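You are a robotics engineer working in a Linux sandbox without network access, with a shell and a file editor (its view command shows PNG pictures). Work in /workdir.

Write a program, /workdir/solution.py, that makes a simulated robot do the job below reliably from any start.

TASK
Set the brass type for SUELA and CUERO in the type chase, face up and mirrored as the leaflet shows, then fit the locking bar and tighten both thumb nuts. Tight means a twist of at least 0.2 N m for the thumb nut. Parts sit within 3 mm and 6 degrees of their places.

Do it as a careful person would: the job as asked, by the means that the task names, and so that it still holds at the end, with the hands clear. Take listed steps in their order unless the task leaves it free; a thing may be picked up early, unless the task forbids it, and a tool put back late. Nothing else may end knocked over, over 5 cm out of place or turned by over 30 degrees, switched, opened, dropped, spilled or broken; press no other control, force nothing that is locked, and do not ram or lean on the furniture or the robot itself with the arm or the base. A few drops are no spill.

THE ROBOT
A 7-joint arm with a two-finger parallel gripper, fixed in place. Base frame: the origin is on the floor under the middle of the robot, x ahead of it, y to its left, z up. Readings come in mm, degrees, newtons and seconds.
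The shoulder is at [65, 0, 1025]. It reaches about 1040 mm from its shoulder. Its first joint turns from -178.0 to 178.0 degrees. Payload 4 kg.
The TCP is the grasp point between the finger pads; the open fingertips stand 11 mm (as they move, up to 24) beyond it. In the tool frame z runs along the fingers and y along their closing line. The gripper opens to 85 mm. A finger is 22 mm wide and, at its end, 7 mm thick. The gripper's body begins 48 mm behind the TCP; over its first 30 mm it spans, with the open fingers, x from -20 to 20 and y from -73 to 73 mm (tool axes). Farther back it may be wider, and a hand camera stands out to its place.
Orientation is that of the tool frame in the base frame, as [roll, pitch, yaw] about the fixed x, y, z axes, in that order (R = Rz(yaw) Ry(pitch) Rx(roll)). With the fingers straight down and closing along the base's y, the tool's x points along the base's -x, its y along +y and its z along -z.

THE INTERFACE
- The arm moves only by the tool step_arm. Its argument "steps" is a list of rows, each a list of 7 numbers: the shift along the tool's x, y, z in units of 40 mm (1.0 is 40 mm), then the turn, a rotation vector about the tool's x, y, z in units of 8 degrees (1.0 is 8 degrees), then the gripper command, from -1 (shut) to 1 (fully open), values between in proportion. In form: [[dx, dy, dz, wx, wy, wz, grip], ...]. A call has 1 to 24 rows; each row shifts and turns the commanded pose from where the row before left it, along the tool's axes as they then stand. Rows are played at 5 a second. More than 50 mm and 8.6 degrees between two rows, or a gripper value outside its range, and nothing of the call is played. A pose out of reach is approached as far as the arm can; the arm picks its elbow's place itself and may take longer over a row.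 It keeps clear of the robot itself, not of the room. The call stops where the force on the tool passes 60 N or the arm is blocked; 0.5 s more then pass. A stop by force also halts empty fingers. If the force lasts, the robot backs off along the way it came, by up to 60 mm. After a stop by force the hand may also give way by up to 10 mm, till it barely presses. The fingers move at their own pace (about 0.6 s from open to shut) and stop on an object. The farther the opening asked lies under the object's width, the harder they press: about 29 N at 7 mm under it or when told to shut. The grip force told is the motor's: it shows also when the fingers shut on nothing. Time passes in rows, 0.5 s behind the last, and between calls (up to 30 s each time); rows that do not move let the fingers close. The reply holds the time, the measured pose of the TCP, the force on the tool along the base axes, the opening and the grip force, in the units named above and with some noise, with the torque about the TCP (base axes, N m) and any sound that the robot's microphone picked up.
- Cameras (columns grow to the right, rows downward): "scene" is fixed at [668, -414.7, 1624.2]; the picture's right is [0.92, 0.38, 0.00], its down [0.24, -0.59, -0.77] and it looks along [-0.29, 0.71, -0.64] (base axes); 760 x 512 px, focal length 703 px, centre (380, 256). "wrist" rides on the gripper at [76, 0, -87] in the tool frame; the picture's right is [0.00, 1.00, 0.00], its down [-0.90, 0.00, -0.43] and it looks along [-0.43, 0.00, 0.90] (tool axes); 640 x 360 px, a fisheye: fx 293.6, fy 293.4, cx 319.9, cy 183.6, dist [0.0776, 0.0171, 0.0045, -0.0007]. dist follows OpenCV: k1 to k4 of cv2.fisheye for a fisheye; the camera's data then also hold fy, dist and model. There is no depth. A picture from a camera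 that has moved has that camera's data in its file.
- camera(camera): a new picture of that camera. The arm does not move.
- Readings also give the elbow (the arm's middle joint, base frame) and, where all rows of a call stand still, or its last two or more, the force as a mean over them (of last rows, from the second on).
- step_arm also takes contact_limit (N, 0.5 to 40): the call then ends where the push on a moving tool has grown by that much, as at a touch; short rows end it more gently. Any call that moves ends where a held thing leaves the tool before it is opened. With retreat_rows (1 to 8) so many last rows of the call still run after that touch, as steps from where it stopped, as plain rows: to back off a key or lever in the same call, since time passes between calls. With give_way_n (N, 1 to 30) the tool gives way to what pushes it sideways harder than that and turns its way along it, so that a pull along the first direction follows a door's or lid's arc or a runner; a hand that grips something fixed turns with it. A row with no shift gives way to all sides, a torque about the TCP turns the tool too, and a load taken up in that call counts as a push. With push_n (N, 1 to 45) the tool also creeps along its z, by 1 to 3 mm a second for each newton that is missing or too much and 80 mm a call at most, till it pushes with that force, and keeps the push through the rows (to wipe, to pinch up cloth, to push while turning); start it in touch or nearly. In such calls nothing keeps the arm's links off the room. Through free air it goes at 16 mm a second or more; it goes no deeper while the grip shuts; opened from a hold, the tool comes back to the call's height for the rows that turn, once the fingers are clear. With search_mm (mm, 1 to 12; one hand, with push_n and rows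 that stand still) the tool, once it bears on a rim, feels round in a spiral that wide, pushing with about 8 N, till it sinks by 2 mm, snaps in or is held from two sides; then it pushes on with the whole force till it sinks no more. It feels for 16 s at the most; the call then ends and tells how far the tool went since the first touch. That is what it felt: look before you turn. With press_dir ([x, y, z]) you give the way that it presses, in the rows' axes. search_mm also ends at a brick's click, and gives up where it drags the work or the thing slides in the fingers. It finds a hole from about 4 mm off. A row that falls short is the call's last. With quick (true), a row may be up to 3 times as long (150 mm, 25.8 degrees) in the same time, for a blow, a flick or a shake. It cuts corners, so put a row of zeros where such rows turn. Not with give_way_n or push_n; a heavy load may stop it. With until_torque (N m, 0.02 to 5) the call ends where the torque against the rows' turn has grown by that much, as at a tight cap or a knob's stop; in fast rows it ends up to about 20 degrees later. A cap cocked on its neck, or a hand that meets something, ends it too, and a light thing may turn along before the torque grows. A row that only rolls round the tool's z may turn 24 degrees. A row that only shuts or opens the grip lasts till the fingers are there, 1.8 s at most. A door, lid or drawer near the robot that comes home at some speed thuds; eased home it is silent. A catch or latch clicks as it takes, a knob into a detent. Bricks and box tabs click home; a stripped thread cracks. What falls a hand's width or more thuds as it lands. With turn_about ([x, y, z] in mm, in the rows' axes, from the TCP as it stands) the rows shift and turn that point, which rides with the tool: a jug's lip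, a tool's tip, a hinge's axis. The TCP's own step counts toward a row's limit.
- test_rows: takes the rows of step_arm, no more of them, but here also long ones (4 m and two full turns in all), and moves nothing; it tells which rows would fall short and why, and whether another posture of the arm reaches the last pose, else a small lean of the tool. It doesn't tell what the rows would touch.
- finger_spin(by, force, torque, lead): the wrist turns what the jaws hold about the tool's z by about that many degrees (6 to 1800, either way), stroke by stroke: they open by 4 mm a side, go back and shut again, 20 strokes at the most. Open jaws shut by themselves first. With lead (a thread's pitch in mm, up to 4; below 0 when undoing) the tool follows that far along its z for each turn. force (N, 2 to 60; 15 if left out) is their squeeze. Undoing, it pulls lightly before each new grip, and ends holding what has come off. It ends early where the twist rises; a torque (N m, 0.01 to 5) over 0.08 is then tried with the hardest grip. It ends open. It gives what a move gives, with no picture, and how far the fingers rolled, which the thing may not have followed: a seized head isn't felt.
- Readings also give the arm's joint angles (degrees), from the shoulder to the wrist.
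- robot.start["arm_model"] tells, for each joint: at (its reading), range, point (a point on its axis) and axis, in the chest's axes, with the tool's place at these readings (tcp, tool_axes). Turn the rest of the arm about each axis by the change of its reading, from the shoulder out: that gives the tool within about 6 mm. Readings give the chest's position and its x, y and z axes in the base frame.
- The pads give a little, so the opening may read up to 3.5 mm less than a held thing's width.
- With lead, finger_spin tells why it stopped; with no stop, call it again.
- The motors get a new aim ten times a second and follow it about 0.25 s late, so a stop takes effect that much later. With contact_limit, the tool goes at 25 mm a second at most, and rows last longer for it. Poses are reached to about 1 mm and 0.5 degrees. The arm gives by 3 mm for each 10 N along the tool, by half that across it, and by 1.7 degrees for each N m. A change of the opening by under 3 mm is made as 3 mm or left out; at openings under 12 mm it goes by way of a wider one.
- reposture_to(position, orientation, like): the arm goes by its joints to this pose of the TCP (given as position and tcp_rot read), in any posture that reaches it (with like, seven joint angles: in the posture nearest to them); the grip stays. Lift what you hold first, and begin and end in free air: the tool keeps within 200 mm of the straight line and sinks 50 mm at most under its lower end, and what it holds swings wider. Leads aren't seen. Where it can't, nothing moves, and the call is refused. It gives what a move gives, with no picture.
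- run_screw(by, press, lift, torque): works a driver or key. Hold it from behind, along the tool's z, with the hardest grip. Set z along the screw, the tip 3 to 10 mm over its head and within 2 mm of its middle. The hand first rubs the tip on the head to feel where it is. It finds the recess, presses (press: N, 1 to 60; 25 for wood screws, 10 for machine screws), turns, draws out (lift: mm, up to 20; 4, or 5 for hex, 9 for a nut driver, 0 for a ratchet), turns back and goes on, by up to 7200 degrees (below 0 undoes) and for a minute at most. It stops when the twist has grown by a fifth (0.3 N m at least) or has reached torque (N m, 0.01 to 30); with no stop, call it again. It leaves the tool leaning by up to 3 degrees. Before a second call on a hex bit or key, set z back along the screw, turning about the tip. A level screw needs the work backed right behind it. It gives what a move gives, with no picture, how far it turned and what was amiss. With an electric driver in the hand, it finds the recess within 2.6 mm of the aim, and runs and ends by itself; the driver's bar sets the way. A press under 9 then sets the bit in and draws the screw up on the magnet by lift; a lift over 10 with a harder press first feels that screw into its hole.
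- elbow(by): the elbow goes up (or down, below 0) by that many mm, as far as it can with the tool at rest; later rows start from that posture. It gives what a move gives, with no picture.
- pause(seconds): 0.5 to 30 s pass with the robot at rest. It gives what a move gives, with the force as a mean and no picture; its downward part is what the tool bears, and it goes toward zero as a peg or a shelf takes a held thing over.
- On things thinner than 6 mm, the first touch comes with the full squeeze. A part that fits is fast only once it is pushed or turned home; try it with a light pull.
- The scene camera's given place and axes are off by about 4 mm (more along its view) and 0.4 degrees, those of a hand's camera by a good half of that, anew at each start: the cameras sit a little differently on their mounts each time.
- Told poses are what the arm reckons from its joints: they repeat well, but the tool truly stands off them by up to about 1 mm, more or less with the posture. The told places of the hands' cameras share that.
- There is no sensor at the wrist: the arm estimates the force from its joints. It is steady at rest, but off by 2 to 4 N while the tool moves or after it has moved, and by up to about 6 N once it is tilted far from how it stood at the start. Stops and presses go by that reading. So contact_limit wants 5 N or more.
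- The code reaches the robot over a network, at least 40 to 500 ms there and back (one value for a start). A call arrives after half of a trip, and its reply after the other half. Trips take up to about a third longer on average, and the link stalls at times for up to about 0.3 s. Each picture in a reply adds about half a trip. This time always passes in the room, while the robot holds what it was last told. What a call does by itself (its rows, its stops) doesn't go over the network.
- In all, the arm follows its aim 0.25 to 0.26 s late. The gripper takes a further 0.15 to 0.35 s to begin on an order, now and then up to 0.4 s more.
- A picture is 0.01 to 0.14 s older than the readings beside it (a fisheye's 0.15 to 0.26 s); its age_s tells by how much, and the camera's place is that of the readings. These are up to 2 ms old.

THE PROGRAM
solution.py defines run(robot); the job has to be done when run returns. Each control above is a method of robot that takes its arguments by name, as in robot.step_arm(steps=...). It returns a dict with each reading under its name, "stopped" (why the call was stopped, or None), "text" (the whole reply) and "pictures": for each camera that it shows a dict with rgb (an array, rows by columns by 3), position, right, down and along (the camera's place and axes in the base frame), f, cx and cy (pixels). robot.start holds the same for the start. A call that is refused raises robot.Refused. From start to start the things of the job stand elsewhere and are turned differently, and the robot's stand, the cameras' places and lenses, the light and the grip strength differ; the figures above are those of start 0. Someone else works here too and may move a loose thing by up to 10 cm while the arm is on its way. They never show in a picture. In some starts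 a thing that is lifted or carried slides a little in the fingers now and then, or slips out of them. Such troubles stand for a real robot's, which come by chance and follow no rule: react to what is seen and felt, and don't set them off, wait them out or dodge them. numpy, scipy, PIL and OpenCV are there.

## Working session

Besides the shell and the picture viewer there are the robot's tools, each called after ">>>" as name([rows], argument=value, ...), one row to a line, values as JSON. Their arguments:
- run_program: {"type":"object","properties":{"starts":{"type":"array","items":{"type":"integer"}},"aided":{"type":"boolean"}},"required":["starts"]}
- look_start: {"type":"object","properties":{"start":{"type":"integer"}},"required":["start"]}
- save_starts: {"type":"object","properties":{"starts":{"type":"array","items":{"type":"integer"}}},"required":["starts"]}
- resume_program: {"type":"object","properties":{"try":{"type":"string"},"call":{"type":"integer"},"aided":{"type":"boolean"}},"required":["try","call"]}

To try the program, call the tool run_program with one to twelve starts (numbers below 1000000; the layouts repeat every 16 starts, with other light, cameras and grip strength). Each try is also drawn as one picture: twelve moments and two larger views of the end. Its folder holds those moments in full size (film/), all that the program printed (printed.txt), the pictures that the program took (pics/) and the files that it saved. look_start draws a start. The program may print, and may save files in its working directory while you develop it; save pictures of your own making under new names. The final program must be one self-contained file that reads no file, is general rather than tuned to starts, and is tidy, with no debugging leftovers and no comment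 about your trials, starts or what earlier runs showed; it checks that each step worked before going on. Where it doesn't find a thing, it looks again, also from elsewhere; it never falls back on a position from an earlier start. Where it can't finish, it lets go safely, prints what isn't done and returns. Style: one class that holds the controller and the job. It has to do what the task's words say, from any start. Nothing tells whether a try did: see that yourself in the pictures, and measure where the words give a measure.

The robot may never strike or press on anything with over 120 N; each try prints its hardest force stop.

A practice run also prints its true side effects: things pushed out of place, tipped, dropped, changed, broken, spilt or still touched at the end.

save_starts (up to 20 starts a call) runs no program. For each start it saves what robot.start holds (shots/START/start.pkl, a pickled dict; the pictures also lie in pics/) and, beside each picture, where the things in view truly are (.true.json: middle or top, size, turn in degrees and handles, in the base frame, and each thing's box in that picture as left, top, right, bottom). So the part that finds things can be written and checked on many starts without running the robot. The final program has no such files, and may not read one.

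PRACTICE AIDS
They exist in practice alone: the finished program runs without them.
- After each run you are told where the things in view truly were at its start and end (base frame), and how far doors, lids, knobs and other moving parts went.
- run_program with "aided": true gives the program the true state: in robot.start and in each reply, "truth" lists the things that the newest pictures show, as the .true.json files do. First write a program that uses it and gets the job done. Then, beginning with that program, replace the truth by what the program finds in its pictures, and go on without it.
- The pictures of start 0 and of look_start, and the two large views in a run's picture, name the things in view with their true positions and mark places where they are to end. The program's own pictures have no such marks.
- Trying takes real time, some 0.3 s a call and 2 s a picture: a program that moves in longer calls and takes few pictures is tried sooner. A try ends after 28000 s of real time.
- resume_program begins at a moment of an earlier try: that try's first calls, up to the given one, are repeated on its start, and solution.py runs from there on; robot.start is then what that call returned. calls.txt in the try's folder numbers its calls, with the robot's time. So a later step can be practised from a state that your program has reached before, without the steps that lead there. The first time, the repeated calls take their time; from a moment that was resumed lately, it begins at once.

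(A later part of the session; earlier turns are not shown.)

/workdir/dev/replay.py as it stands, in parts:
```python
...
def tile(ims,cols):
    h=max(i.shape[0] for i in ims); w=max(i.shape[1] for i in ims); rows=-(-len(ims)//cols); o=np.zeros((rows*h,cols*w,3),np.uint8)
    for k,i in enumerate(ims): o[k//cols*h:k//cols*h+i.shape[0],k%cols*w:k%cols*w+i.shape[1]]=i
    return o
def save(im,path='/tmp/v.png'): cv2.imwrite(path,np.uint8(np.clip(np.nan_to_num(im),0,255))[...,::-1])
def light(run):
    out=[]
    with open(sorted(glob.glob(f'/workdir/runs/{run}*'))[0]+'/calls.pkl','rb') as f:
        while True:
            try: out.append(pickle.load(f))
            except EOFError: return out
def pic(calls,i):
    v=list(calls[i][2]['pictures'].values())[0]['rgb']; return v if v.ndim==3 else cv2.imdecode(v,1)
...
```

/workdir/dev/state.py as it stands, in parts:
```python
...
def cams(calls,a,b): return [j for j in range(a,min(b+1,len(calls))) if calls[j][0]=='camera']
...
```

```bash
cd /workdir; sed -n 1000,1517p src/main.py
```

```text
        """The ways to set the hand square to a thing or, if that lies tilted, upright over it; each with its cost."""
        size = SIZE[thing.kind]
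        frames = [turn(Z, swing) for swing in range(0, 360, 15 if thing.kind == "nut" else 90)] + [*SIDES[[1, 3]]]
        for frame, pitch in itertools.product(frames, PITCHES):
            by_rim = thing.kind == "nut" and abs(frame[2, 1]) < .5
            across, width = thing.R @ frame[:, 1], size[0] if by_rim else abs(frame[:, 1]) @ size
            if abs(across[2]) > .6 or width > 30:
                continue
            down = unit(across[2] * across - Z)
            square = np.column_stack([np.cross(across, down), across, down]) @ turn(Y, pitch)
            held_R = square.T @ thing.R @ (frame if by_rim else np.eye(3))
            final = thing.stands and pitch == 0 and abs(held_R[1, 1]) > .9
            if final and thing.kind != "nut":
                final = self.reachable(self.chase.p, self.chase.R @ held_R.T)
            upright, _ = self.best_rest(thing.kind, held_R)
            cost = 30 * (not final) + 60 * (1 - upright) + .3 * abs(pitch) + 70 * abs(across[2])
            yield Record(R=square, down=down, held_R=held_R, width=width, final=final, cost=cost)
        for R in map(hand_axes, range(0, 360, 15) if abs(thing.R[2]).max() < .98 else ()):
            width = abs(R[:, 1] @ thing.R) @ size
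            if width < 34:
                yield Record(R=R, down=-Z, held_R=R.T @ thing.R, width=width, final=False, cost=25 + 2.5 * width)

    def plan_grasp(self, thing):
        """The best grasp that the arm reaches and that keeps clear of other things.

        A final grasp is one in which the thing can go straight to the chase."""
        size, best = SIZE[thing.kind], Record(cost=np.inf)
        height, stride = abs(thing.R[2]) @ size, 22 if thing.kind == "bar" else 4.5
        variants = sorted((.2 * roll ** 2 + 3 * abs(steps) + 2.5 * lift, roll, steps, lift) for roll, steps, lift
                          in itertools.product((0, -4, 4, -8, 8), range(-2, 3), (0, 3, 6, 9, 12, 15)))
        for stance in sorted(self.stances(thing), key=lambda stance: stance.cost):
            for cost, roll, steps, lift in variants:
                if stance.cost + cost >= best.cost:
                    break
                R, final = stance.R @ turn(X, roll), stance.final and not steps and not lift
                corner = 11 * abs(R[2, 0]) + (stance.width / 2 + 13) * abs(R[2, 1])
                middle, over_foot = thing.p, lift + (2 if thing.kind == "bar" else 4)
                if thing.kind == "bar":
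                    middle, height = thing.p + steps * stride * thing.R[:, 0], abs(thing.R[2, 1:]) @ size[1:]
                elif final and thing.kind in WIDTH:
                    # The fingers stay over the pocket's rim, and behind the side that will meet the last letter set.
                    middle, over_foot = thing.p - thing.R[:, 0] * (12.5 - size[0] / 2), max(12 - corner, over_foot)
                else:
                    middle = thing.p + steps * stride * unit(at_height(R[:, 0], 0))
                p = middle + (over_foot + corner - height / 2) * stance.down / stance.down[2] - TIP * R[:, 2]
                between = (p + (PADS * [1, stance.width, 1]) @ R.T - thing.p) @ thing.R
                area = (abs(between) < size / 2).all(1).sum() * 4 / 3
                if over_foot > height - 5 or area < 25:
                    continue
                cost += stance.cost + 30 * (stance.final and not final) + self.hand_cost(p, R, stance.width, thing)
                # A shallow grasp is apt to miss.
                cost += 12 * min(lift, max(0, over_foot + 9 - height)) + 1.5 * max(0, AREA - area)
                cost += 25 * sum(np.linalg.norm(p - old.p) < 12 and np.trace(R.T @ old.R) > 2.8 for old in self.missed)
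                if cost < best.cost:
                    best = Record(**vars(stance) | dict(p=p, R=R, final=final, cost=cost, area=area))
        return best

    def unlist(self, thing):
        self.loose = [other for other in self.loose if other is not thing]

    def grasp_for(self, thing):
        grasp = self.plan_grasp(thing)
        if grasp.cost == np.inf:
            raise RuntimeError(f"{thing.kind} is out of reach")
        return grasp

    def pick(self, thing):
        """Look closely at a thing that stands on the bench, and take it."""
        for _ in range(3):
            grasp = self.grasp_for(thing)
            self.gap = grasp.width + 18
            self.travel(grasp.p - 55 * grasp.R[:, 2], grasp.R)
            seen = self.recognise(self.look(), thing, [thing])
            if not seen or seen.kind != thing.kind:
                self.unlist(thing)
                seen = self.examine(thing)
                if seen and seen.stands and seen.kind == thing.kind:
                    return self.take(seen)
                self.mirages.append(thing)
                raise RuntimeError(f"{thing.kind} is not where it was seen")
            if seen.kind in ("S", "O", "bar") and seen.R[:, 0] @ thing.R[:, 0] < 0:
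                seen.R = seen.R @ turn(Z, 180)
            seen.R = thing.R if seen.kind == "nut" else seen.R
            steady = np.linalg.norm(seen.p - thing.p) < 8 and seen.R[:, 0] @ thing.R[:, 0] > .98
            thing.p, thing.R = seen.p, seen.R
            if steady:
                return self.take(thing)
        raise RuntimeError(f"{thing.kind} does not keep its place")

    def take(self, thing):
        """Shut the fingers on a thing whose pose has just been seen."""
        grasp = self.grasp_for(thing)
        self.unlist(thing)
        self.missed.append(grasp)
        self.gap, self.handled = grasp.width + 9, True
        self.travel(grasp.p - 28 * grasp.down, grasp.R)
        if self.feel(grasp.p, step=3, limit=9) and np.linalg.norm(self.p - grasp.p) > (2.5 if thing.stands else 5):
            raise RuntimeError(f"the fingers met something on their way round {thing.kind}")
        self.grip(0)
        width = self.reply["opening"]
        least, most = (grasp.width - 2.5, grasp.width + 2.5) if thing.stands else (7, grasp.width + 6)
        if not least < width < most:
            self.grip(max(width, grasp.width) + 9)
            raise RuntimeError(f"the fingers missed {thing.kind}")
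        self.missed.pop()
        self.held = Record(kind=thing.kind, p=(thing.p - self.p) @ self.R * [1, 0, 1], R=grasp.held_R,
                           width=width, final=grasp.final, origin=(thing, grasp.p, grasp.R))
        self.lift()

    def lift(self):
        """Lift the held thing over its neighbours and on, away from the bench's edge if that is near."""
        places = self.aim + np.vstack([0 * Z, ring(40, 12)])
        room = self.on_map(2.5 * ndimage.distance_transform_edt(self.off_bench == 0), places)
        if room[0] < 60:
            self.glide(self.aim + 30 * Z, step=15)
            self.glide(at_height(places[room.argmax()], self.level + CARRY), step=15)
        self.rise()

    def hand_for(self, p, R):
        """The hand's pose that puts the held thing at a pose."""
        hand = R @ self.held.R.T
        return p - hand @ self.held.p, hand

    def let_go(self):
        width, self.held = self.held.width, None
        self.grip(width + 6)
        self.rise()

    def plan_parking(self):
        """A bare spot in sight where the held thing rests as near to upright as can be and is easy to take again.

        Returns the thing as it would lie there and the hand's pose for that, or None."""
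        room = 2.5 * ndimage.distance_transform_edt(self.bare_bench(self.look("scene")))
        held, size, here = self.held, SIZE[self.held.kind], self.aim + self.aim_R @ self.held.p
        upright, pitch = self.best_rest(held.kind, held.R)
        # A bar that would stand on its edge is leant over so far that it settles on its broad side.
        leans = [turn(X, lean) for lean in ((38, -38) if held.kind == "bar" and not upright else (0,))]
        lying = hand_axes(bearing(self.aim_R[:, 0]), pitch) @ held.R
        options = []
        for p in (at_height(self.map_middle, self.level + abs(lying[2]) @ size / 2) + lattice(300, 20)).reshape(-1, 3):
            for extra in range(-100, 101, 25) if 340 < np.hypot(*(p - SHOULDER)[:2]) < 660 else ():
                R = turn(Z, bearing(p - SHOULDER) - bearing(here - SHOULDER) + extra) @ lying
                space = self.on_map(room, p + np.outer(np.linspace(-.5, .5, 7) * size[0], R[:, 0])).min()
                pose = self.hand_for(p, R)
                swing = self.wrist(*pose)[1] - self.wrist(self.aim, self.aim_R)[1]
                if space > 20 and abs(swing) < 140 and self.reachable(*pose):
                    cost = np.linalg.norm(p - here) + abs(extra) / 2 + 3 * max(0, self.overhang(p) + 100)
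                    option = Record(kind=held.kind, p=p, R=R, stands=upright == 1)
                    options.append((cost / 8 + 2 * max(0, 50 - space), option))
        least, plan = np.inf, None
        for (cost, option), lean in itertools.product(sorted(options, key=lambda option: option[0])[:600], leans):
            pose = self.hand_for(option.p, option.R @ lean)
            cost += self.hand_cost(*pose, held.width)
            if cost < least - 15 and (cost := cost + self.plan_grasp(option).cost) < least:
                least, plan = cost, (option, *pose)
        return plan

    def park(self):
        """Put the held thing down on a bare spot or, if none shows wherever the arm stands, where it came from."""
        self.rise()
        plan = self.plan_parking()
        for x in (-120, 120):
            if not plan:
                above = self.within_reach(self.in_chase(x, 0, 170))
                self.travel(above, self.along_rows(above)[0])
                plan = self.plan_parking()
        parked, goal, hand = plan or self.held.origin
        move = self.glide if plan else self.travel
        move(at_height(goal, self.level + CARRY), hand)
        self.glide(goal + 30 * Z, step=12)
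        self.feel(goal - 10 * Z, step=2)
        self.let_go()
        return parked

    def list_as_standing(self, thing):
        thing.stands, thing.sure, thing.plain, thing.clearness = True, True, True, np.inf
        self.loose.append(thing)

    def stand_up(self, thing):
        """Bring a part that lies anyhow to stand on the bench; tell whether one was there."""
        self.unlist(thing)
        for turns in range(7):
            seen = self.examine(thing)
            if not seen:
                self.mirages += [] if turns else [thing]
                return turns > 0
            if seen.stands:
                self.list_as_standing(seen)
                return True
            self.take(seen)
            thing = self.park()
        raise RuntimeError(f"{thing.kind} could not be stood up")

    def take_stock(self):
        """Find all loose parts anew, stand up those that have fallen, and see that the set letters are in place."""
        before, self.loose, close = [thing for thing in self.loose if thing.sure], [], False
        for _ in range(8):
            views = self.survey(close)
            self.loose += [thing for thing in before
                           if thing.kind in self.missing() and not self.among(thing, self.loose)]
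            for thing in self.loose:
                thing.sure = thing.sure or thing.plain and not self.handled or self.among(thing, before)
                if thing.sure:
                    self.bench |= (abs((self.map_cells() - thing.p) @ thing.R) < SIZE[thing.kind] / 2 + 20).all(-1)
            for doubtful in [thing for thing in self.loose if not thing.sure]:
                self.stand_up(doubtful)
            if self.missing() and (self.handled or close) and any(map(self.stand_up, self.suspects(views))):
                continue
            if not self.review_rows():
                continue
            if not self.missing():
                self.unseated = []
                return
            if close:
                break
            close = True
        raise RuntimeError("not found: " + ", ".join(self.missing().elements()))

    def fetch(self, kind):
        """Take a part in a grasp fit for the chase, by way of a nearer spot if need be."""
        things = [thing for thing in self.loose if thing.kind == kind]
        if not things:
            raise RuntimeError(f"no {kind} is known to be left")
        thing = min(things, key=lambda thing: self.plan_grasp(thing).cost)
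        for _ in range(4):
            self.pick(thing)
            if self.held.final:
                return
            thing = self.park()
            self.list_as_standing(thing)
        raise RuntimeError(f"{kind} could not be taken upright")

    # ------------------------------------------------------------------ the job

    def held_for(self, x, y, bottom, swing=0):
        """The hand's pose with the held part at a place in the chase, its underside that far over the plate."""
        middle = self.in_chase(x, y, bottom + SIZE[self.held.kind][2] / 2)
        return self.hand_for(middle, self.chase.R @ turn(Z, swing))

    def underside(self):
        """How far the held part's underside is over the plate."""
        return (self.p + self.R @ self.held.p)[2] - SIZE[self.held.kind][2] / 2 - self.in_chase(0, 0, 0)[2]

    def held_pose(self):
        return Record(kind=self.held.kind, p=self.p + self.R @ self.held.p, R=self.R @ self.held.R)

    def hover(self, x, y, swing=0):
        """Bring the held part over a place in the chase, and see where the chase is now."""
        for _ in range(3):
            self.travel(*self.held_for(x, y, 34, swing))
            view = self.look()
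            if self.check_chase(view):
                return view
            self.locate_chase()
        raise RuntimeError("the chase is not where it was seen")

    def lower(self, x, y, rim, bottom, swing=0):
        """Lower the held part to just over a rim, aim anew and go on down; tell whether it touched."""
        p, R = self.held_for(x, y, rim + 1.5, swing)
        if self.feel(p, R):
            return True
        return self.feel(self.held_for(x, y, bottom, swing)[0] + at_height(p - self.p, 0), step=1.2)

    def letters_in(self, row):
        return [part for part in self.fitted if part.row is row]

    def unfit(self, part):
        """Strike a part off those in the chase; returns it as a loose thing at its place there."""
        self.fitted = [other for other in self.fitted if other is not part]
        return Record(kind=part.kind, p=self.chase.p + self.chase.R @ part.p, R=self.chase.R, stands=False)

    def seated(self, view, part):
        """Whether a view shows a letter face up on its pocket's floor; notes its place along the row."""
        for short in (0, 3):
            block = Record(kind=part.kind, p=self.chase.p + self.chase.R @ (part.p - short * X), R=self.chase.R)
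            for fit in self.fit_blocks(view, [block], face_only=True):
                x, y, _ = (fit.p - self.chase.p) @ self.chase.R
                if (fit.score > .7 and abs(y - part.row.y) < 2 and abs(x - part.packed) < 4
                        and abs(turn_between(block.R, fit.R)[2]) < 6):
                    part.p[0] = x
                    return True
        return False

    def look_at_letter(self, part):
        """Whether a set letter is seated, as seen from either end of its row."""
        for R in self.along_rows(self.chase.p):
            self.rise()
            self.grip(50)
            self.travel(at_height(self.in_chase(part.packed, part.row.y, 0), self.level + CARRY) - 20 * R[:, 0], R)
            view = self.look()
            if self.check_chase(view) and self.seated(view, part):
                return True
        return False

    def review_rows(self):
        """Tell whether the open end of each row is in order; a letter that is not counts as loose again."""
        ends = [] if any(part.kind == "bar" for part in self.fitted) else [self.letters_in(row)[-1:] for row in ROWS]
        unseated = [self.unfit(part) for part in itertools.chain(*ends) if not self.look_at_letter(part)]
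        self.unseated += unseated
        return not unseated

    def fetch_letter(self, row):
        """Take the next letter of a row or, if the one before it leaves too little room for the last, that one."""
        before = self.letters_in(row)
        if len(before) < len(row.word) - 1 or before[-1].packed - before[-1].p[0] < 1.8:
            return self.fetch(row.word[len(before)])
        letter = self.unfit(before[-1])
        self.unseated.append(letter)
        self.take(Record(kind=letter.kind, p=letter.p, R=letter.R, stands=True))
        self.unseated.pop()
        if not self.held.final:
            raise RuntimeError(f"{letter.kind} could not be taken upright")

    def set_letter(self, row):
        """Set a letter of a row: into the pocket, along it up to its neighbour, and down."""
        self.fetch_letter(row)
        before, char = self.letters_in(row), self.held.kind
        half, tops = WIDTH[char] / 2, SIZE[char][2] - POCKET_DEPTH
        end = before[-1].p[0] - WIDTH[before[-1].kind] / 2 if before else row.half
        packed = row.half - sum(WIDTH[part.kind] for part in before) - half
        entry = end - half - min(4, (end + row.half) / 2 - half)
        view = self.hover(entry - 5, row.y)
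        fits = self.fit_blocks(view, [self.held_pose()], np.array([[*self.R[:, 0], 0, 0, 0]]))
        shift = (fits[0].p - self.held_pose().p) @ self.R[:, 0] if fits else np.inf
        if abs(shift) > 4 or fits[0].score < .45:
            raise RuntimeError(f"{char} has shifted in the fingers")
        self.held.p[0] += shift
        sight = self.held.p - self.eye
        self.glide(*self.held_for(entry, row.y, tops + 10), step=6)
        for along, across in ((0, 0), (0, .6), (0, -.6), (.9, 0), (.9, .6), (.9, -.6), (-.9, 0), (0, 1.2), (0, -1.2)):
            if not self.lower(entry + along, row.y + across, 0, -POCKET_DEPTH - 7):
                raise RuntimeError(f"{char} touches nothing in its pocket")
            # The picture cannot tell a slide along its line of sight; the height of the touch can.
            surface = tops if self.underside() > tops - 2 else 0 if self.underside() > -1.5 else -POCKET_DEPTH
            slide = self.underside() - surface
            if 1 < abs(slide) < 6.5:
                self.held.p = self.held.p + slide * sight / sight[2]
            if surface < 0:
                break
            entry -= surface == tops
            self.glide(self.aim + 4 * Z, step=4)
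        else:
            raise RuntimeError(f"{char} does not go into its pocket")
        place = entry + along
        if len(before) < len(row.word) - 1:
            place = packed
            self.glide(self.aim + 1.5 * Z)
            self.feel(self.held_for(packed + .3, row.y + across, 1.2 - POCKET_DEPTH)[0], limit=12)
            self.feel(self.aim - 4 * Z, step=1, limit=5)
        part = Record(kind=char, row=row, packed=packed,
                      p=np.array([place, row.y, (SIZE["chase"][2] + SIZE[char][2]) / 2 - POCKET_DEPTH]))
        self.fitted.append(part)
        self.let_go()
        view = self.look()
        if not (self.check_chase(view) and self.seated(view, part) or self.look_at_letter(part)):
            self.unseated.append(self.unfit(part))
            raise RuntimeError(f"{char} is not seated")

    def press_on(self, x, height):
        """How far over a height the shut fingers touch, on the line between the rows."""
        p = self.in_chase(x, 0, height + TIP)
        self.rise()
        self.grip(0)
        self.travel(p + 17 * Z, self.along_rows(p)[0])
        self.feel(p - 4 * Z)
        excess = self.p[2] - p[2]
        self.rise()
        return excess

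    def fit_bar(self):
        """Thread the bar on both studs and let it down between the rows."""
        self.fetch("bar")
        way = self.along_rows(self.chase.p)[0][:, 0] @ self.chase.R[:, 0]
        swing = 0 if self.held.R[0, 0] * way > 0 else 180
        view = self.hover(20 * way, 0, swing)
        slides = np.c_[self.R.T[[0, 2]], np.zeros((2, 3))]
        fit = self.fit_outline([view], self.held_pose(), (10, 6, 4, 2, 2), slides)
        if fit.score > .4:
            self.held.p = (fit.p - self.p) @ self.R
        lowest = SIZE["S"][2] - POCKET_DEPTH + 1 - (self.held.p[2] + SIZE["bar"][2] / 2 - TIP)
        self.glide(*self.held_for(0, 0, STUD_HEIGHT + 8, swing), step=6)
        for along, across in ((0, 0), (0, 1), (0, -1), (1, 0), (-1, 0), (2, 0), (-2, 0)):
            if not self.lower(along, across, STUD_HEIGHT, lowest, swing) or self.underside() < STUD_HEIGHT - 4:
                break
            self.glide(self.aim + 4 * Z, step=4)
        else:
            raise RuntimeError("the bar does not go onto its studs")
        self.let_go()
        if not any(max([abs(self.press_on(x, SIZE["bar"][2])) for x in (-58, 58)]) < 2 for _ in range(2)):
            raise RuntimeError("the bar does not lie on the plate")
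        self.fitted.append(Record(kind="bar", row=None, p=(SIZE["chase"] + SIZE["bar"]) * Z / 2))

    def place_nut(self, x):
        """Put a thumb nut on a stud."""
        self.fetch("nut")
        hand = self.along_rows(self.in_chase(x, 0, 0))[0]
        self.held.R = hand.T @ self.chase.R
        self.hover(x - 35 * hand[:, 0] @ self.chase.R[:, 0], 0)
        self.glide(*self.held_for(x, 0, STUD_HEIGHT + 12), step=12)
        self.lower(x, 0, STUD_HEIGHT, STUD_HEIGHT - 10)
        if self.underside() > STUD_HEIGHT - 3:
            self.play([(self.aim, self.aim_R)] * 3, push_n=8, search_mm=4)
        if self.underside() > STUD_HEIGHT - 2:
            raise RuntimeError("the nut does not go onto its stud")
        self.let_go()
        height = (SIZE["chase"][2] + SIZE["nut"][2]) / 2 + SIZE["bar"][2]
        self.fitted.append(Record(kind="nut", row=None, p=np.array([x, 0, height]), tight=False, tries=0))

    def stroke(self, p, R, degrees, step, twist):
        """Take the nut anew at a pose and turn it; tell whether it resisted with a twist, and the angle turned."""
        self.grip(38)
        self.roll(min(0, wrap(bearing(self.aim_R[:, 0]) - bearing(R[:, 0]) + 90) - 90))
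        self.glide(p, R)
        self.grip(0)
        if abs(self.reply["opening"] - SIZE["nut"][0]) > 2.5:
            self.grip(38)
            raise RuntimeError("the fingers missed the nut")
        resisted = self.roll(degrees, step, until_torque=twist)
        return resisted, wrap(bearing(R[:, 0]) - bearing(self.R[:, 0]))

    def screw_down(self, x, gap):
        """Turn a nut down by a gap and on till the hand stalls or slips; tell whether it then resists the twist."""
        p = self.in_chase(x, 0, SIZE["bar"][2] + COLLAR + .5 + TIP)
        self.grip(38)
        self.travel(p + 22 * Z, hand_axes(bearing(p - SHOULDER)))
        self.roll(-85)
        R = hand_axes(bearing(p - SHOULDER) + 85)
        if self.feel(p, R, step=3, limit=12) and self.p[2] > p[2] + 4:
            raise RuntimeError("the fingers met something on their way round the nut")
        left, stalls = 360 * (gap / THREAD + .8), 0
        while left > 0 and stalls < 3:
            _, turned = self.stroke(p, R, 170, 22, MOST_TWIST)
            left, stalls = left - turned, stalls + 1 if turned < 60 else 0
        # The arm's sense of twist is rough, so it is asked several times, each over more than a facet of the rim.
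        proven = sum(self.stroke(p, R, 38, 3, TWIST)[0] for _ in range(5)) >= 3
        self.grip(38)
        return proven

    def tighten(self, nut):
        """Screw a nut down till it resists the twist asked for and is felt to sit on the bar."""
        x, proven = nut.p[0], False
        nut.tries += 1
        R = self.along_rows(self.in_chase(x, 0, 0))[0]
        self.rise()
        self.grip(38)
        self.travel(at_height(self.in_chase(x, 0, 0), self.level + CARRY) - 35 * R[:, 0], R)
        if not self.check_chase(self.look()):
            self.locate_chase()
        for rounds_left in (3, 2, 1, 0):
            gap = self.press_on(x, SIZE["bar"][2] + SIZE["nut"][2])
            if not -1.3 < gap < 10:
                self.unfit(nut)
                raise RuntimeError("the nut is not on its stud")
            nut.tight = proven and gap < .8
            if nut.tight:
                return
            proven = rounds_left and self.screw_down(x, gap)
        raise RuntimeError("the nut does not get tight")

    def steps_left(self):
        """What is still to do, in its order: a name, a method and its arguments for each step."""
        steps = [(f"{char} of {row.word}", self.set_letter, row)
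                 for row in ROWS for char in row.word[len(self.letters_in(row)):]]
        if all(part.kind != "bar" for part in self.fitted):
            steps.append(("the locking bar", self.fit_bar))
        nuts = sorted((part for part in self.fitted if part.kind == "nut"), key=lambda nut: nut.tries)
        steps += [("a thumb nut", self.place_nut, x) for x in (STUD_X, -STUD_X) if all(nut.p[0] != x for nut in nuts)]
        return steps + [("tightening a thumb nut", self.tighten, nut) for nut in nuts if not nut.tight]

    def free_hand(self):
        """Put down whatever is held and get clear of the bench."""
        if self.held and self.held.final:
            self.list_as_standing(self.park())
        elif self.held:
            self.park()
        self.rise()
        self.grip(50)

    def draw_back(self):
        """End with the hand empty and well above the work."""
        for _ in range(3):
            try:
                self.free_hand()
                self.glide(self.within_reach(at_height(self.aim, max(self.aim[2], self.level + 200))))
                return
            except (RuntimeError, ValueError, self.robot.Refused) as trouble:
                print(f"While drawing back: {trouble}")

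    def work(self):
        """Go through the steps; after any trouble, free the hand and take stock before going on."""
        measured, in_order, fewest, tries = False, False, np.inf, 0
        while self.steps_left() and tries < 9:
            tries += 1
            try:
                if not measured:
                    self.find_chase()
                    self.calibrate()
                    measured = True
                elif not in_order:
                    self.free_hand()
                    self.locate_chase()
                if not in_order:
                    self.take_stock()
                    in_order = True
                _, step, *arguments = self.steps_left()[0]
                step(*arguments)
            except (RuntimeError, ValueError, self.robot.Refused) as trouble:
                print(f"Trouble: {trouble}")
                in_order = False
            if len(self.steps_left()) < fewest:
                fewest, tries = len(self.steps_left()), 0
        self.draw_back()
        left = [step[0] for step in self.steps_left()]
        print("Not done: " + ", ".join(left) if left else "The job is done.")


def run(robot):
    TypeSetter(robot).work()
```

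```bash
cd /workdir; cat dev/pics.py dev/exp_fall.py dev/tail.py dev/build.sh; cat /tmp/a.py /tmp/q.py; ls runs | tail -30
```

```text
"""A controller rebuilt from the pictures of a try alone."""
import sys,json,glob,os; sys.path.insert(0,'/workdir/dev')
from replay import *
from scipy.spatial.transform import Rotation
class Pics:
    def __init__(s,run,m):
        s.d=sorted(glob.glob(f'/workdir/runs/{run}*'))[0]+'/pics/'; s.m=m
        s.ns=sorted(int(os.path.basename(f).split('_')[0]) for f in glob.glob(s.d+'*_wrist.png'))
        w=s.picture(0,'wrist'); s.M=np.column_stack([[0,1,0],[-.9026,0,-.4305],[-.4305,0,.9026]]); p,R=s.pose(w)
        class Rb: start=dict(position=p,tcp_rot=Rotation.from_matrix(R).as_euler('xyz',degrees=True),opening=85,pictures=dict(scene=s.picture(0,'scene'),wrist=w))
        T=s.T=m.TypeSetter(Rb); T.find_chase()
        T.chase=T.chase_near(s.view(s.ns[1]),250,m.AT_ANY_LEVEL); views=[s.view(n) for n in s.ns[2:7]]
        one,other=(T.chase_near(v,150,m.AT_ANY_LEVEL).p for v in (views[1],views[3]))
        T.chase.p=m.at_height((one+other)/2,T.level+9.5); T.mount[:3]=(T.chase.p-one)@views[1].told_R
        fit=T.fit_outline([T.mounted(v,T.mount) for v in views],T.chase,(8,6,4,2,2),calibrate=True); T.chase,T.mount=fit,fit.mount
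        for n in s.ns[7:11]: T.map_bench(s.view(n))
    def picture(s,n,c):
        j=json.load(open(s.d+f'{n:03d}_{c}.json')); j['rgb']=cv2.imread(s.d+f'{n:03d}_{c}.png')[...,::-1]; return j
    def pose(s,j):
        R=Rotation.from_matrix(np.column_stack([j['right'],j['down'],j['along']])@s.M.T).as_matrix(); return np.array(j['position'])-R@[76,0,-87],R
    def view(s,n,opening=85):
        j=s.picture(n,'wrist'); T=s.T; T.p,T.R=s.pose(j); T.aim,T.aim_R=T.p,T.R; T.reply=dict(T.reply,opening=opening); return T.make_view(j,'wrist')

_hover = TypeSetter.hover
def _hover_drop(T, x, y, swing=0):
    key = len(T.fitted)
    if key not in T._dropped and key >= 1 and T._rng.random() < .8:
        T._dropped.add(key); rng = T._rng
        p, R = T.held_for(x + rng.normal(0, 7), y + rng.normal(0, 7), 34, swing)
        d = turn(Z, rng.uniform(0, 360)) @ X; v = rng.choice([0, 2, 5, 9])
        T.travel(p - 2 * v * d, R @ turn(Z, rng.uniform(-40, 40)))
        kind, w = T.held.kind, T.held.width; T.held = None; T.gap = w + 12
        T.play([(T.aim + d * v * k, T.aim_R @ turn(Z, k * 2)) for k in range(1, 5)])
        raise RuntimeError(f'TESTDROP {kind}')
    return _hover(T, x, y, swing)
TypeSetter.hover = _hover_drop
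def _tighten(T, nut): nut.tight = True
TypeSetter.tighten = _tighten
_gf = TypeSetter.grasp_for
def _grasp_for(T, thing):
    g = _gf(T, thing)
    if not thing.stands:
        C = T.chase.R
        say(f"   grasp {thing.kind} at {(thing.p - T.in_chase(0, 0, 0)) @ C} ups {thing.R[2]} tip {(g.p + 24 * g.R[:, 2] - T.in_chase(0, 0, 0)) @ C} y {C.T @ g.R[:, 1]} z {C.T @ g.R[:, 2]} w {g.width:.1f} area {g.area:.0f} cost {g.cost:.0f} clear {T.clearance(g.p, g.R, g.width, thing):.1f}")
    return g
TypeSetter.grasp_for = _grasp_for
def print(*a): _print(*a); say('>>>', *a, _T[0].reply['position'], _T[0].reply['opening'], _T[0].reply['force'])
_T = []
def run(robot):
    T = TypeSetter(_Rec(robot)); _T.append(T)
    T._dropped = set(); T._rng = np.random.default_rng(int(robot.start['pictures']['wrist']['rgb'].sum()))
    T.work()


# ---- development only
import pickle as _pk, time as _time
np.set_printoptions(suppress=True, precision=2, linewidth=220)
_log = open('log.txt', 'w')
import builtins as _b
_print = _b.print
def say(*a): _print(*a, file=_log, flush=True)
class _Rec:
    def __init__(s, robot):
        s._r = robot; s.start = robot.start; s.Refused = robot.Refused; s.f = open('calls.pkl', 'wb'); s.n = 0; s.truth = robot.start.get('truth'); s.keep('start', {}, robot.start)
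    def keep(s, name, kw, rep):
        r = dict(rep)
        if r.get('pictures'): r['pictures'] = {k: {**v, 'rgb': cv2.imencode('.png', v['rgb'])[1]} for k, v in r['pictures'].items()}
        _pk.dump((name, kw, r), s.f); s.f.flush()
        if r.get('truth'): s.truth = r['truth']
    def __getattr__(s, name):
        def call(**kw):
            rep = getattr(s._r, name)(**kw); s.n += 1; s.keep(name, kw, rep)
            if (rep.get('stopped') and 'as much as was asked' not in rep['stopped'] and 'torque grew' not in rep['stopped']) or 'out of reach' in rep['text'] or name == 'finger_spin' or 'search_mm' in kw or 'sound' in rep['text'] or 'heard' in rep['text']:
                say(f'   !{s.n} {name}', rep.get('position'), rep.get('opening'), ' | '.join(l for l in rep['text'].split('chest axes')[-1].split('\n')[1:] if l)[:260])
            return rep
        return call
def _kind(t): n = t['name']; return n[7].upper() if 'letter' in n else 'bar' if 'bar' in n else 'nut' if 'nut' in n else None
def _fmt(T, x):
    if isinstance(x, Record) and hasattr(x, 'kind') and hasattr(x, 'R'):
        o = f"{x.kind}{x.p} y{bearing(x.R[:, 0]):.1f}" + (f" s{x.score:.2f}" if hasattr(x, 'score') else '')
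        tt = [t for t in getattr(T.robot, 'truth', None) or [] if _kind(t) == x.kind]
        if tt:
            t = min(tt, key=lambda t: np.linalg.norm(x.p - t['centre'])); o += f" (err {np.round(x.p - t['centre'], 1)} {wrap(bearing(x.R[:, 0]) - t.get('yaw', 0)):.0f})"
        return o
    if isinstance(x, Record): return ''
    if isinstance(x, (tuple, list)): return ' '.join(_fmt(T, y) for y in x)
    if isinstance(x, (float, np.floating)): return f'{x:.2f}'
    return str(x)
def _trace(name, after):
    if not hasattr(TypeSetter, name): return
    f = getattr(TypeSetter, name)
    def g(T, *a, **k):
        r = f(T, *a, **k); say(f"{getattr(T.robot, 'n', 0)} t{T.reply['t']:.0f} {name}", after(T, a, r)); return r
    g.__name__ = name; setattr(TypeSetter, name, g)
_trace('calibrate', lambda T, a, r: f"{_fmt(T, T.chase)} level {T.level:.1f} mount {T.mount}")
_trace('survey', lambda T, a, r: ' '.join(f'{t.kind}{t.clearness:.2f}' for t in T.loose) + f" missing {list(T.missing().elements())}")
_trace('suspects', lambda T, a, r: _fmt(T, r))
_trace('examine', lambda T, a, r: _fmt(T, r) + (f" stands {r.stands} z {r.R[:, 2]}" if r else ''))
_trace('recognise', lambda T, a, r: _fmt(T, r))
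_trace("take", lambda T, a, r: f"held {T.held.p} final {T.held.final} lean {T.R[:, 2]} open {T.reply['opening']} F {T.reply['finger_force']} J {np.round(T.reply['joint angles'])}")
_trace('park', lambda T, a, r: _fmt(T, r) + f" z {r.R[:, 2]} lean {T.R[:, 2]} J {np.round(T.reply['joint angles'])}")
_trace('check_chase', lambda T, a, r: f"{r} {_fmt(T, T.chase)}")
def _inhand(T):
    tt = [t for t in T.robot.truth or [] if T.held and _kind(t) == T.held.kind]
    if not tt: return ''
    t = min(tt, key=lambda t: np.linalg.norm(T.p - t['centre'])); return f" TRUE slide {np.round((t['centre'] - T.p) @ T.R - T.held.p, 1)} tilt {t.get('tilt')}"
_trace('hover', lambda T, a, r: _inhand(T))
_trace('lower', lambda T, a, r: f"{_fmt(T, a)} -> {r} at {(T.p + T.R @ T.held.p - T.chase.p) @ T.chase.R} held {T.held.p} under {T.underside():.1f} F {T.reply['force']}")
def _nut(T):
    tt = [t for t in T.robot.truth or [] if _kind(t) == 'nut']
    if not tt: return ''
    t = min(tt, key=lambda t: np.linalg.norm(T.p - t['centre'])); return f"nut {t['centre']} {t['yaw']}"
_trace('stroke', lambda T, a, r: f"{a[2]} {r[0]} {r[1]:.0f} {_nut(T)} F {T.reply['force']} J {np.round(T.reply['joint angles'])}")
_trace('press_on', lambda T, a, r: _fmt(T, r))
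_fb = TypeSetter.fit_blocks
def _fit_blocks(T, *a, **k): T._last = _fb(T, *a, **k); return T._last
TypeSetter.fit_blocks = _fit_blocks
_trace('seated', lambda T, a, r: f"{a[1].kind} {r} packed {a[1].packed:.1f} " + ' '.join(f"{(f.p - T.chase.p) @ T.chase.R} yaw {turn_between(T.chase.R, f.R)[2]:.1f} s{f.score:.2f}" for f in T._last))
_trace('review_rows', lambda T, a, r: r)
_trace('set_letter', lambda T, a, r: f"===== {T.fitted[-1].kind} {T.fitted[-1].p}")
def print(*a): _print(*a); say('>>>', *a)
def run(robot):
    TypeSetter(_Rec(robot)).work()
cd /workdir; cat src/main.py dev/tail.py > solution.py; python -c "import ast;ast.parse(open('solution.py').read())"
import sys; sys.path.insert(0,'/workdir/dev')
from pics import *
m=module(); P=Pics('039_start300',m); T=P.T
print(T.chase.p,m.bearing(T.chase.R[:,0]),T.level)
row=m.ROWS[0]; x=row.half
for ch in 'SUEL':
    x-=m.WIDTH[ch]/2; T.fitted.append(m.Record(kind=ch,row=row,packed=x,p=np.array([x,row.y,14.]))); x-=m.WIDTH[ch]/2
ims=[]
def draw(v,fit):
    s=4; c=np.int32(T.project(v,fit.p)); im=cv2.resize(np.uint8(v.rgb),None,fx=s,fy=s,interpolation=cv2.INTER_CUBIC)
    co=T.project(v,fit.p+(m.CORNERS*m.SIZE[fit.kind])@fit.R.T)
    for i in range(8):
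        for j in range(i):
            if (m.CORNERS[i]!=m.CORNERS[j]).sum()==1: cv2.line(im,tuple(np.int32((co[i]+.5)*s)),tuple(np.int32((co[j]+.5)*s)),(255,0,0) if m.CORNERS[i][2]+m.CORNERS[j][2]>.5 else (0,255,255),1)
    im=cv2.copyMakeBorder(im,200,200,200,200,cv2.BORDER_CONSTANT); c=c*s+200
    return im[c[1]-110:c[1]+110,c[0]-190:c[0]+190]
for ns in ([208,211,217,220],[256,259,264,267],[303,306,311,314],[350,353,358,361],[395,398,404,407],[441,444,450,453],[487,491,496,499],[533,536,542,545]):
    views=[P.view(n) for n in ns]
    T.check_chase(views[0])
    spot=T.in_chase(-29,19,8)
    slopes=[T.slopes(v,'C',T.known_boxes()) for v in views]
    fit=max((T.search_pose(views,slopes,k,spot) for k in 'LCA'),key=lambda f:f.score)
    T.turn_to_face(views,fit)
    g=T.plan_grasp(fit); C=T.chase.R
    print(ns[0],fit.kind,'%.0f'%fit.score,(fit.p-T.in_chase(0,0,0))@C,(C.T@fit.R).T.round(2).tolist())
    if g.cost<np.inf:
        print('    grasp tip',(g.p+24*g.R[:,2]-T.in_chase(0,0,0))@C,'y',C.T@g.R[:,1],'z',C.T@g.R[:,2],'w',g.width,'cost %.0f clear %.1f'%(g.cost,T.clearance(g.p,g.R,g.width,fit)))
        T.missed.append(g)
    ims+=[draw(v,fit) for v in views]
save(tile(ims,4))
import sys,json,glob,os; sys.path.insert(0,'/workdir/dev')
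from replay import *
d=sys.argv[1]; a,b=int(sys.argv[2]),int(sys.argv[3]); sc=float(sys.argv[4]) if len(sys.argv)>4 else .5
step=int(sys.argv[5]) if len(sys.argv)>5 else 1
ns=sorted(int(os.path.basename(f).split('_')[0]) for f in glob.glob(f'/workdir/runs/{d}/pics/*_wrist.png'))
ims=[]
for n in [n for n in ns if a<=n<=b][::step]:
    j=json.load(open(f'/workdir/runs/{d}/pics/{n:03d}_wrist.json')); im=cv2.resize(cv2.imread(f'/workdir/runs/{d}/pics/{n:03d}_wrist.png')[...,::-1],None,fx=sc,fy=sc,interpolation=cv2.INTER_AREA)
    cv2.putText(im,str(n),(3,14),0,.5,(255,255,0),1); ims.append(im); print(n,j['position'],j['along'])
save(tile(ims,int(1600/(640*sc))))
032_start106
032_start107
032_start108
032_start109
032_start110
032_start111
033_start112
033_start113
033_start114
033_start115
033_start116
033_start117
033_start118
033_start119
037_start112
037_start208
038_start112
038_start23
039_start300
039_start301
039_start302
039_start303
039_start304
039_start305
039_start306
039_start307
040_start12
040_start3
040_start6
040_start9
```

```bash
cd /workdir; cat dev/state.py dev/replay.py; ls runs/040_start6 | head; grep -v "examine None" runs/040_start6/log.txt | grep -n "TESTDROP\|>>>" | head -30
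```

```text
import sys; sys.path.insert(0,'/workdir/dev')
from replay import *
import os
def calibrated(T):
    while True:
        try: T.find_chase(); T.calibrate(); return
        except RuntimeError: T.free_hand()
def state(run, m, upto=None):
    """A controller calibrated as in that run, with the first survey's map; calls with lazily decoded pictures."""
    calls=light(run)
    class Lazy(dict):
        def __getitem__(s,k):
            v=dict.__getitem__(s,k); return cv2.imdecode(v,1) if k=='rgb' else v
    for n,k,r in calls:
        if r.get('pictures'): r['pictures']={c:Lazy(v) for c,v in r['pictures'].items()}
    cache=f'/tmp/st_{run}.pkl'
    if not os.path.exists(cache):
        m0=module(sorted(glob.glob(f'/workdir/runs/{run}*'))[0]+'/solution.py'); T=m0.TypeSetter(Fake(calls)); calibrated(T); i=T.robot.i
        idx=[j for j in range(i+1,len(calls)) if calls[j][0]=='camera'][:4]
        for j in idx: T.map_bench(view_at(T,calls,j))
        pickle.dump({k:getattr(T,k,150) for k in 'mount level chase white bench off_bench map_middle back depth'.split()},open(cache,'wb'))
    T=m.TypeSetter(Fake(calls)); T.__dict__.update(pickle.load(open(cache,'rb'))); return T,calls
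def cams(calls,a,b): return [j for j in range(a,min(b+1,len(calls))) if calls[j][0]=='camera']
def kind(t): n=t['name']; return n[7].upper() if 'letter' in n else 'bar' if 'locking bar' in n else 'nut' if 'thumb nut' in n else None
def crop(T,v,p,half=32,zoom=3):
    c=T.project(v,np.array(p,float)); M=np.array([[zoom,0,zoom*(half-c[0])],[0,zoom,zoom*(half-c[1])]],float)
    return np.uint8(np.clip(cv2.warpAffine(v.rgb,M,(2*half*zoom,)*2,flags=cv2.INTER_CUBIC),0,255)).copy()
import pickle, cv2, numpy as np, importlib.util, sys, glob
np.set_printoptions(suppress=True, precision=2, linewidth=220)
def load(run):
    run=sorted(glob.glob(f'/workdir/runs/{run}*'))[0] if not run.startswith('/') else run
    out=[]
    with open(run+'/calls.pkl','rb') as f:
        while True:
            try: n,k,r=pickle.load(f)
            except EOFError: break
            if r.get('pictures'): r['pictures']={c:{**v,'rgb':cv2.imdecode(v['rgb'],1)} for c,v in r['pictures'].items()}
            out.append((n,k,r))
    return out
def module(path='/workdir/src/main.py'):
    spec=importlib.util.spec_from_file_location('m',path); m=importlib.util.module_from_spec(spec); spec.loader.exec_module(m); return m
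class Stop(BaseException): pass
class Fake:
    class Refused(Exception): pass
    def __init__(s,calls,until=10**9): s.calls=calls; s.start=calls[0][2]; s.i=0; s.until=until
    n=property(lambda s:s.i)
    truth=property(lambda s:next((c[2]['truth'] for c in s.calls[s.i::-1] if c[2].get('truth')),None))
    def __getattr__(s,name):
        def call(**kw):
            if s.i>=s.until or s.i+1>=len(s.calls): raise Stop()
            n,k,r=s.calls[s.i+1]
            if n!=name:
                if name=='reposture_to': raise s.Refused('replayed refusal')
                raise Stop(f'diverged at {s.i+1}: {n} vs {name}')
            s.i+=1
            return r
        return call
def replay(run,until,path=None):
    import os
    d=sorted(glob.glob(f'/workdir/runs/{run}*'))[0]; calls=load(d); m=module(path or d+'/solution.py')
    T=m.TypeSetter(Fake(calls,until))
    try: T.work()
    except Stop as e: print('stop',T.robot.i,e)
    return m,T,calls
def view_at(T,calls,i):
    r=calls[i][2]; h=T.held; T.held=None; T.read(next(c[2] for c in calls[i::-1] if 'position' in c[2]),True); T.held=h; c=list(r['pictures'])[0]; return T.make_view(r['pictures'][c],c)
def tile(ims,cols):
    h=max(i.shape[0] for i in ims); w=max(i.shape[1] for i in ims); rows=-(-len(ims)//cols); o=np.zeros((rows*h,cols*w,3),np.uint8)
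    for k,i in enumerate(ims): o[k//cols*h:k//cols*h+i.shape[0],k%cols*w:k%cols*w+i.shape[1]]=i
    return o
def save(im,path='/tmp/v.png'): cv2.imwrite(path,np.uint8(np.clip(np.nan_to_num(im),0,255))[...,::-1])
def light(run):
    out=[]
    with open(sorted(glob.glob(f'/workdir/runs/{run}*'))[0]+'/calls.pkl','rb') as f:
        while True:
            try: out.append(pickle.load(f))
            except EOFError: return out
def pic(calls,i):
    v=list(calls[i][2]['pictures'].values())[0]['rgb']; return v if v.ndim==3 else cv2.imdecode(v,1)
def show(calls,a,b):
    for i in range(a,b):
        n,k,r=calls[i]; print(i,r.get('t'),n,{a:(b if a!='steps' else len(b)) for a,b in k.items() if a not in('position','orientation','like')},r.get('position'),r.get('tcp_rot'),'F',r.get('force'),'M',r.get('wrist_torque'),r.get('opening'),r.get('finger_force'),(r.get('stopped') or '')[:70])
calls.pkl
calls.txt
film
film.png
log.txt
pics
printed.txt
solution.py
14:>>> Trouble: TESTDROP U [421.8, 481.6, 829.6] 31.9 [0.7, -0.6, 2.5]
40:>>> Trouble: TESTDROP E [383.3, 519.5, 829.5] 31.9 [0.2, 0.1, 1.5]
66:>>> Trouble: TESTDROP L [385.9, 510.3, 828.8] 31.9 [0.6, -0.2, 1.6]
96:>>> Trouble: TESTDROP A [389.0, 528.7, 827.7] 31.9 [0.4, -1.2, 2.4]
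130:>>> Trouble: TESTDROP C [380.7, 445.2, 828.6] 31.9 [0.2, 0.7, 3.3]
140:>>> Trouble: C slipped out of the fingers [380.6, 343.6, 831.1] 0.0 [1.9, 0.4, 1.7]
166:>>> Trouble: TESTDROP U [368.7, 461.7, 828.4] 31.9 [1.4, 1.9, 1.8]
194:>>> Trouble: TESTDROP E [365.9, 480.6, 828.8] 31.9 [0.3, 1.7, 1.7]
199:>>> Trouble: the fingers missed L [371.3, 467.7, 795.5] 34.0 [-0.4, 1.8, 2.1]
204:>>> Trouble: the fingers missed L [373.5, 468.6, 795.9] 32.9 [1.7, 0.9, 2.7]
236:>>> Trouble: TESTDROP R [373.7, 469.5, 828.9] 31.9 [0.9, 1.3, 1.6]
251:>>> Trouble: not found: R [371.4, 480.2, 831.6] 50.0 [0.6, 1.1, 1.6]
266:>>> Trouble: not found: R [370.1, 481.5, 831.0] 50.0 [0.8, 1.6, 0.9]
281:>>> Trouble: not found: R [370.9, 481.0, 831.1] 50.0 [0.8, 1.6, 1.7]
296:>>> Trouble: not found: R [398.7, 452.5, 832.2] 50.0 [1.1, 1.8, 1.5]
311:>>> Trouble: not found: R [398.2, 452.5, 830.5] 50.0 [0.1, 2.2, 3.0]
326:>>> Trouble: not found: R [370.8, 480.5, 831.0] 50.0 [0.5, 2.6, 3.9]
341:>>> Trouble: not found: R [370.0, 480.5, 830.6] 50.0 [1.3, 3.2, 2.8]
361:>>> Trouble: not found: R [398.8, 453.5, 832.0] 50.0 [0.3, 2.1, 2.5]
362:>>> Not done: R of CUERO, O of CUERO, the locking bar, a thumb nut, a thumb nut [399.1, 453.5, 940.9] 50.0 [0.4, 2.2, 3.2]
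```

```bash
cd /workdir; sed -n 228,252p runs/040_start6/log.txt | cut -c1-400; for r in 12 3 9; do echo == $r; grep -A16 "TESTDROP bar" runs/040_start$r/log.txt | cut -c1-330; done
```

```text
1210 t2573 take held [ 5.6  -0.   23.58] final True lean [-0.  0. -1.] open 19.9 F 38.7 J [ 38.  53.  13.  64. -12.  65. -73.]
1216 t2582 check_chase True chase[396.89 481.44 749.  ] y-45.4 s0.96
1216 t2582 hover  TRUE slide [-0.4  0.2 -0.3] tilt 1
1219 t2591 lower -3.03 -19.00 0 -14.00 -> True at [ -3.21 -19.32  14.21] held [ 5.14 -0.   23.58] under -6.8 F [0.7, 1.0, 2.3]
1226 t2600 check_chase True chase[396.86 481.39 749.  ] y-45.4 s0.91
1226 t2600 seated E True packed 1.9 [  0.96 -18.81  14.  ] yaw 2.2 s0.89
1226 t2600 set_letter ===== E [  0.96 -19.    14.  ]
1231 t2608 recognise R[545.93 395.24 751.  ] y70.1 s0.93 (err [-0.1  0.2 -1. ] 0)
1236 t2618 take held [-4.24  0.   24.51] final True lean [ 0.  0. -1.] open 19.9 F 39.0 J [  47.   54.   19.   62.  -17.   66. -138.]
>>> Trouble: TESTDROP R [373.7, 469.5, 828.9] 31.9 [0.9, 1.3, 1.6]
1261 t2680 survey M1.95 O1.90 T1.88 bar1.77 nut1.72 nut1.58 missing ['R']
1261 t2680 suspects C[394.57 488.47 777.87] y-39.3 s47.78 (err [-11.4  44.5  13.9] 7)
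1276 t2713 examine None
1280 t2720 check_chase True chase[396.85 481.47 749.  ] y-45.5 s0.90
1280 t2720 seated A True packed -28.0 [-28.94  19.21  14.  ] yaw -0.6 s0.84
1284 t2725 check_chase True chase[396.63 482.08 749.  ] y-45.4 s0.96
1284 t2725 seated E True packed 1.9 [  1.68 -18.64  14.  ] yaw 0.3 s0.77
1284 t2725 review_rows True
1323 t2814 survey T1.97 M1.95 O1.93 bar1.85 nut1.80 nut1.78 missing ['R']
1323 t2814 suspects C[605.54 111.86 753.38] y133.8 s8.68 (err [ 199.5 -332.1  -10.6] 180)
1338 t2857 examine None
1342 t2866 check_chase True chase[396.99 481.03 749.  ] y-45.5 s0.94
1342 t2866 seated A True packed -28.0 [-29.64  18.91  14.  ] yaw 0.2 s0.91
1346 t2870 check_chase True chase[397.15 481.12 749.  ] y-45.4 s0.90
1346 t2870 seated E True packed 1.9 [  0.68 -18.78  14.  ] yaw 0.6 s0.84
== 12
>>> Trouble: TESTDROP bar [390.0, 486.0, 818.8] 27.5 [0.1, 0.3, -2.5]
1561 t2964 survey nut1.95 M1.93 T1.88 nut1.87 missing ['bar']
1561 t2964 suspects bar[329.91 553.08 781.89] y-59.7 s145.46 (err [-35.1  59.1  -1.1] 0) bar[366.18 489.44 775.16] y119.2 s144.90 (err [ 1.2 -4.6 -7.8] 179) bar[738.31 542.27 770.43] y-142.2 s83.55 (err [373.3  48.3 -12.6] -82) bar[255.94 634.1  741.9 ] y-134.8 s80.72 (err [-109.1  140.1  -41.1] -75)
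1576 t3001 examine None
1593 t3028 examine None
1608 t3051 examine None
1623 t3076 examine None
1627 t3082 check_chase True chase[392.48 476.62 749.2 ] y-45.0 s0.80
1627 t3082 seated A True packed -28.0 [-30.43  19.02  14.  ] yaw 1.7 s0.87
1631 t3085 check_chase True chase[392.3  477.28 749.2 ] y-44.9 s0.88
1631 t3085 seated O False packed -30.1 [-34.51 -15.62  14.  ] yaw 46.8 s0.56
1637 t3098 check_chase True chase[392.37 477.22 749.2 ] y-45.0 s0.87
1637 t3098 seated O False packed -30.1 [-36.5  -21.44  14.  ] yaw 7.5 s0.50
1637 t3098 review_rows False
1652 t3137 survey nut1.95 M1.93 T1.88 nut1.87 missing ['O', 'bar']
1652 t3137 suspects O[356.05 486.64 763.2 ] y-45.0 (err [ 0.  -0.4 -0.8] 0) bar[264.97 645.58 741.3 ] y45.2 s82.51 (err [-100.   151.6  -41.7] 105) bar[247.3  563.68 762.26] y-141.4 s61.46 (err [-117.7   69.7  -20.7] -81) bar[363.47 495.58 776.66] y120.1 s153.76 (err [-1.5  1.6 -6.3] -180) bar[330.01 553.08 779.45] y-59.6 s147.6
1667 t3174 examine None
== 3
>>> Trouble: TESTDROP bar [499.2, 331.0, 817.3] 27.5 [-0.3, -0.7, 0.9]
1200 t2176 survey M1.91 T1.88 nut1.78 nut1.76 bar1.24 missing []
1217 t2207 recognise None
1217 t2207 recognise None
1217 t2207 recognise None
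1217 t2207 recognise None
1217 t2207 examine None
1217 t2207 suspects bar[482.93 322.76 759.37] y-41.3 s223.05 (err [  4.9  -0.2 -17.6] -1) bar[535.62 266.43 735.22] y-44.0 s164.30 (err [ 57.6 -56.6 -41.8] -4) bar[859.01 558.51 743.74] y112.8 s149.15 (err [381.  235.5 -33.3] 153) bar[740.22  94.54 765.17] y46.5 s75.04 (err [ 262.2 -228.5  -11.8] 87)
1232 t2238 examine None
1247 t2260 examine None
1262 t2284 examine None
1277 t2309 examine None
1281 t2316 check_chase True chase[463.23 336.46 749.2 ] y-45.2 s0.98
1281 t2316 seated A True packed -28.0 [-30.13  19.43  14.  ] yaw -0.7 s0.91
1285 t2319 check_chase True chase[463.59 336.39 749.2 ] y-45.2 s0.88
1285 t2319 seated O True packed -30.1 [-31.85 -19.39  14.  ] yaw 1.3 s0.93
1285 t2319 review_rows True
== 9
>>> Trouble: TESTDROP bar [361.3, 437.2, 818.9] 28.3 [0.1, -1.5, -0.9]
1545 t3028 survey M1.94 T1.88 nut1.68 nut1.61 missing ['bar']
1545 t3028 suspects bar[367.22 416.16 758.37] y130.9 s195.81 (err [ -3.8   3.2 -24.6] 180) bar[354.21 430.57 749.07] y-48.3 s178.55 (err [-16.8  17.6 -33.9] 1) bar[405.28 760.66 738.7 ] y64.7 s89.81 (err [ 34.3 347.7 -44.3] 114) bar[385.72 693.07 745.6 ] y-117.0 s77.87 (err [ 14.7 280.1 -37.4] -68)
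1560 t3063 examine None
1575 t3085 examine None
1590 t3112 examine None
1605 t3136 examine None
1609 t3142 check_chase True chase[393.16 405.87 749.4 ] y-45.0 s0.90
1609 t3142 seated A True packed -28.0 [-30.33  19.28  14.  ] yaw -0.9 s0.90
1613 t3145 check_chase True chase[392.96 406.22 749.4 ] y-45.0 s0.71
1613 t3145 seated O False packed -30.1 [-30.85 -15.91  14.  ] yaw 19.9 s0.60
1619 t3158 check_chase True chase[392.83 406.13 749.4 ] y-45.1 s0.86
1619 t3158 seated O False packed -30.1 [-37.07 -20.04  14.  ] yaw 9.5 s0.50
1619 t3158 review_rows False
1634 t3195 survey M1.94 T1.88 nut1.74 nut1.61 missing ['O', 'bar']
1634 t3195 suspects O[356.72 415.41 763.4 ] y-45.1 (err [ 0.7 -0.6 -0.6] -0) bar[354.   431.52 758.77] y131.4 s183.35 (err [-17.   18.5 -24.2] -180) bar[379.46 402.62 758.96] y-48.3 s162.66 (err [  8.5 -10.4 -24. ] 1) C[274.53 542.79 756.48] y-24.1 s12.67 (err [-127.5  173.8   -7.5] 21) bar[371.9  680.02 768.39] y44.5 s75.32 (er
1649 t3232 examine None
```

```bash
cd /workdir; cat > /tmp/c.py <<'E'
import sys; sys.path.insert(0,'/workdir/dev')
from state import *
ims=[]
for run,a,b in (('040_start6',1262,1276),('040_start12',1577,1593),('040_start3',1218,1232),('040_start9',1546,1560)):
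    calls=light(run)
    for j in cams(calls,a,b):
        im=pic(calls,j)[:, 80:560].copy(); cv2.putText(im,str(j),(3,14),0,.5,(255,255,0),1); ims.append(im)
save(tile(ims,4))
E
python3 /tmp/c.py
```

```text
(no output)
```

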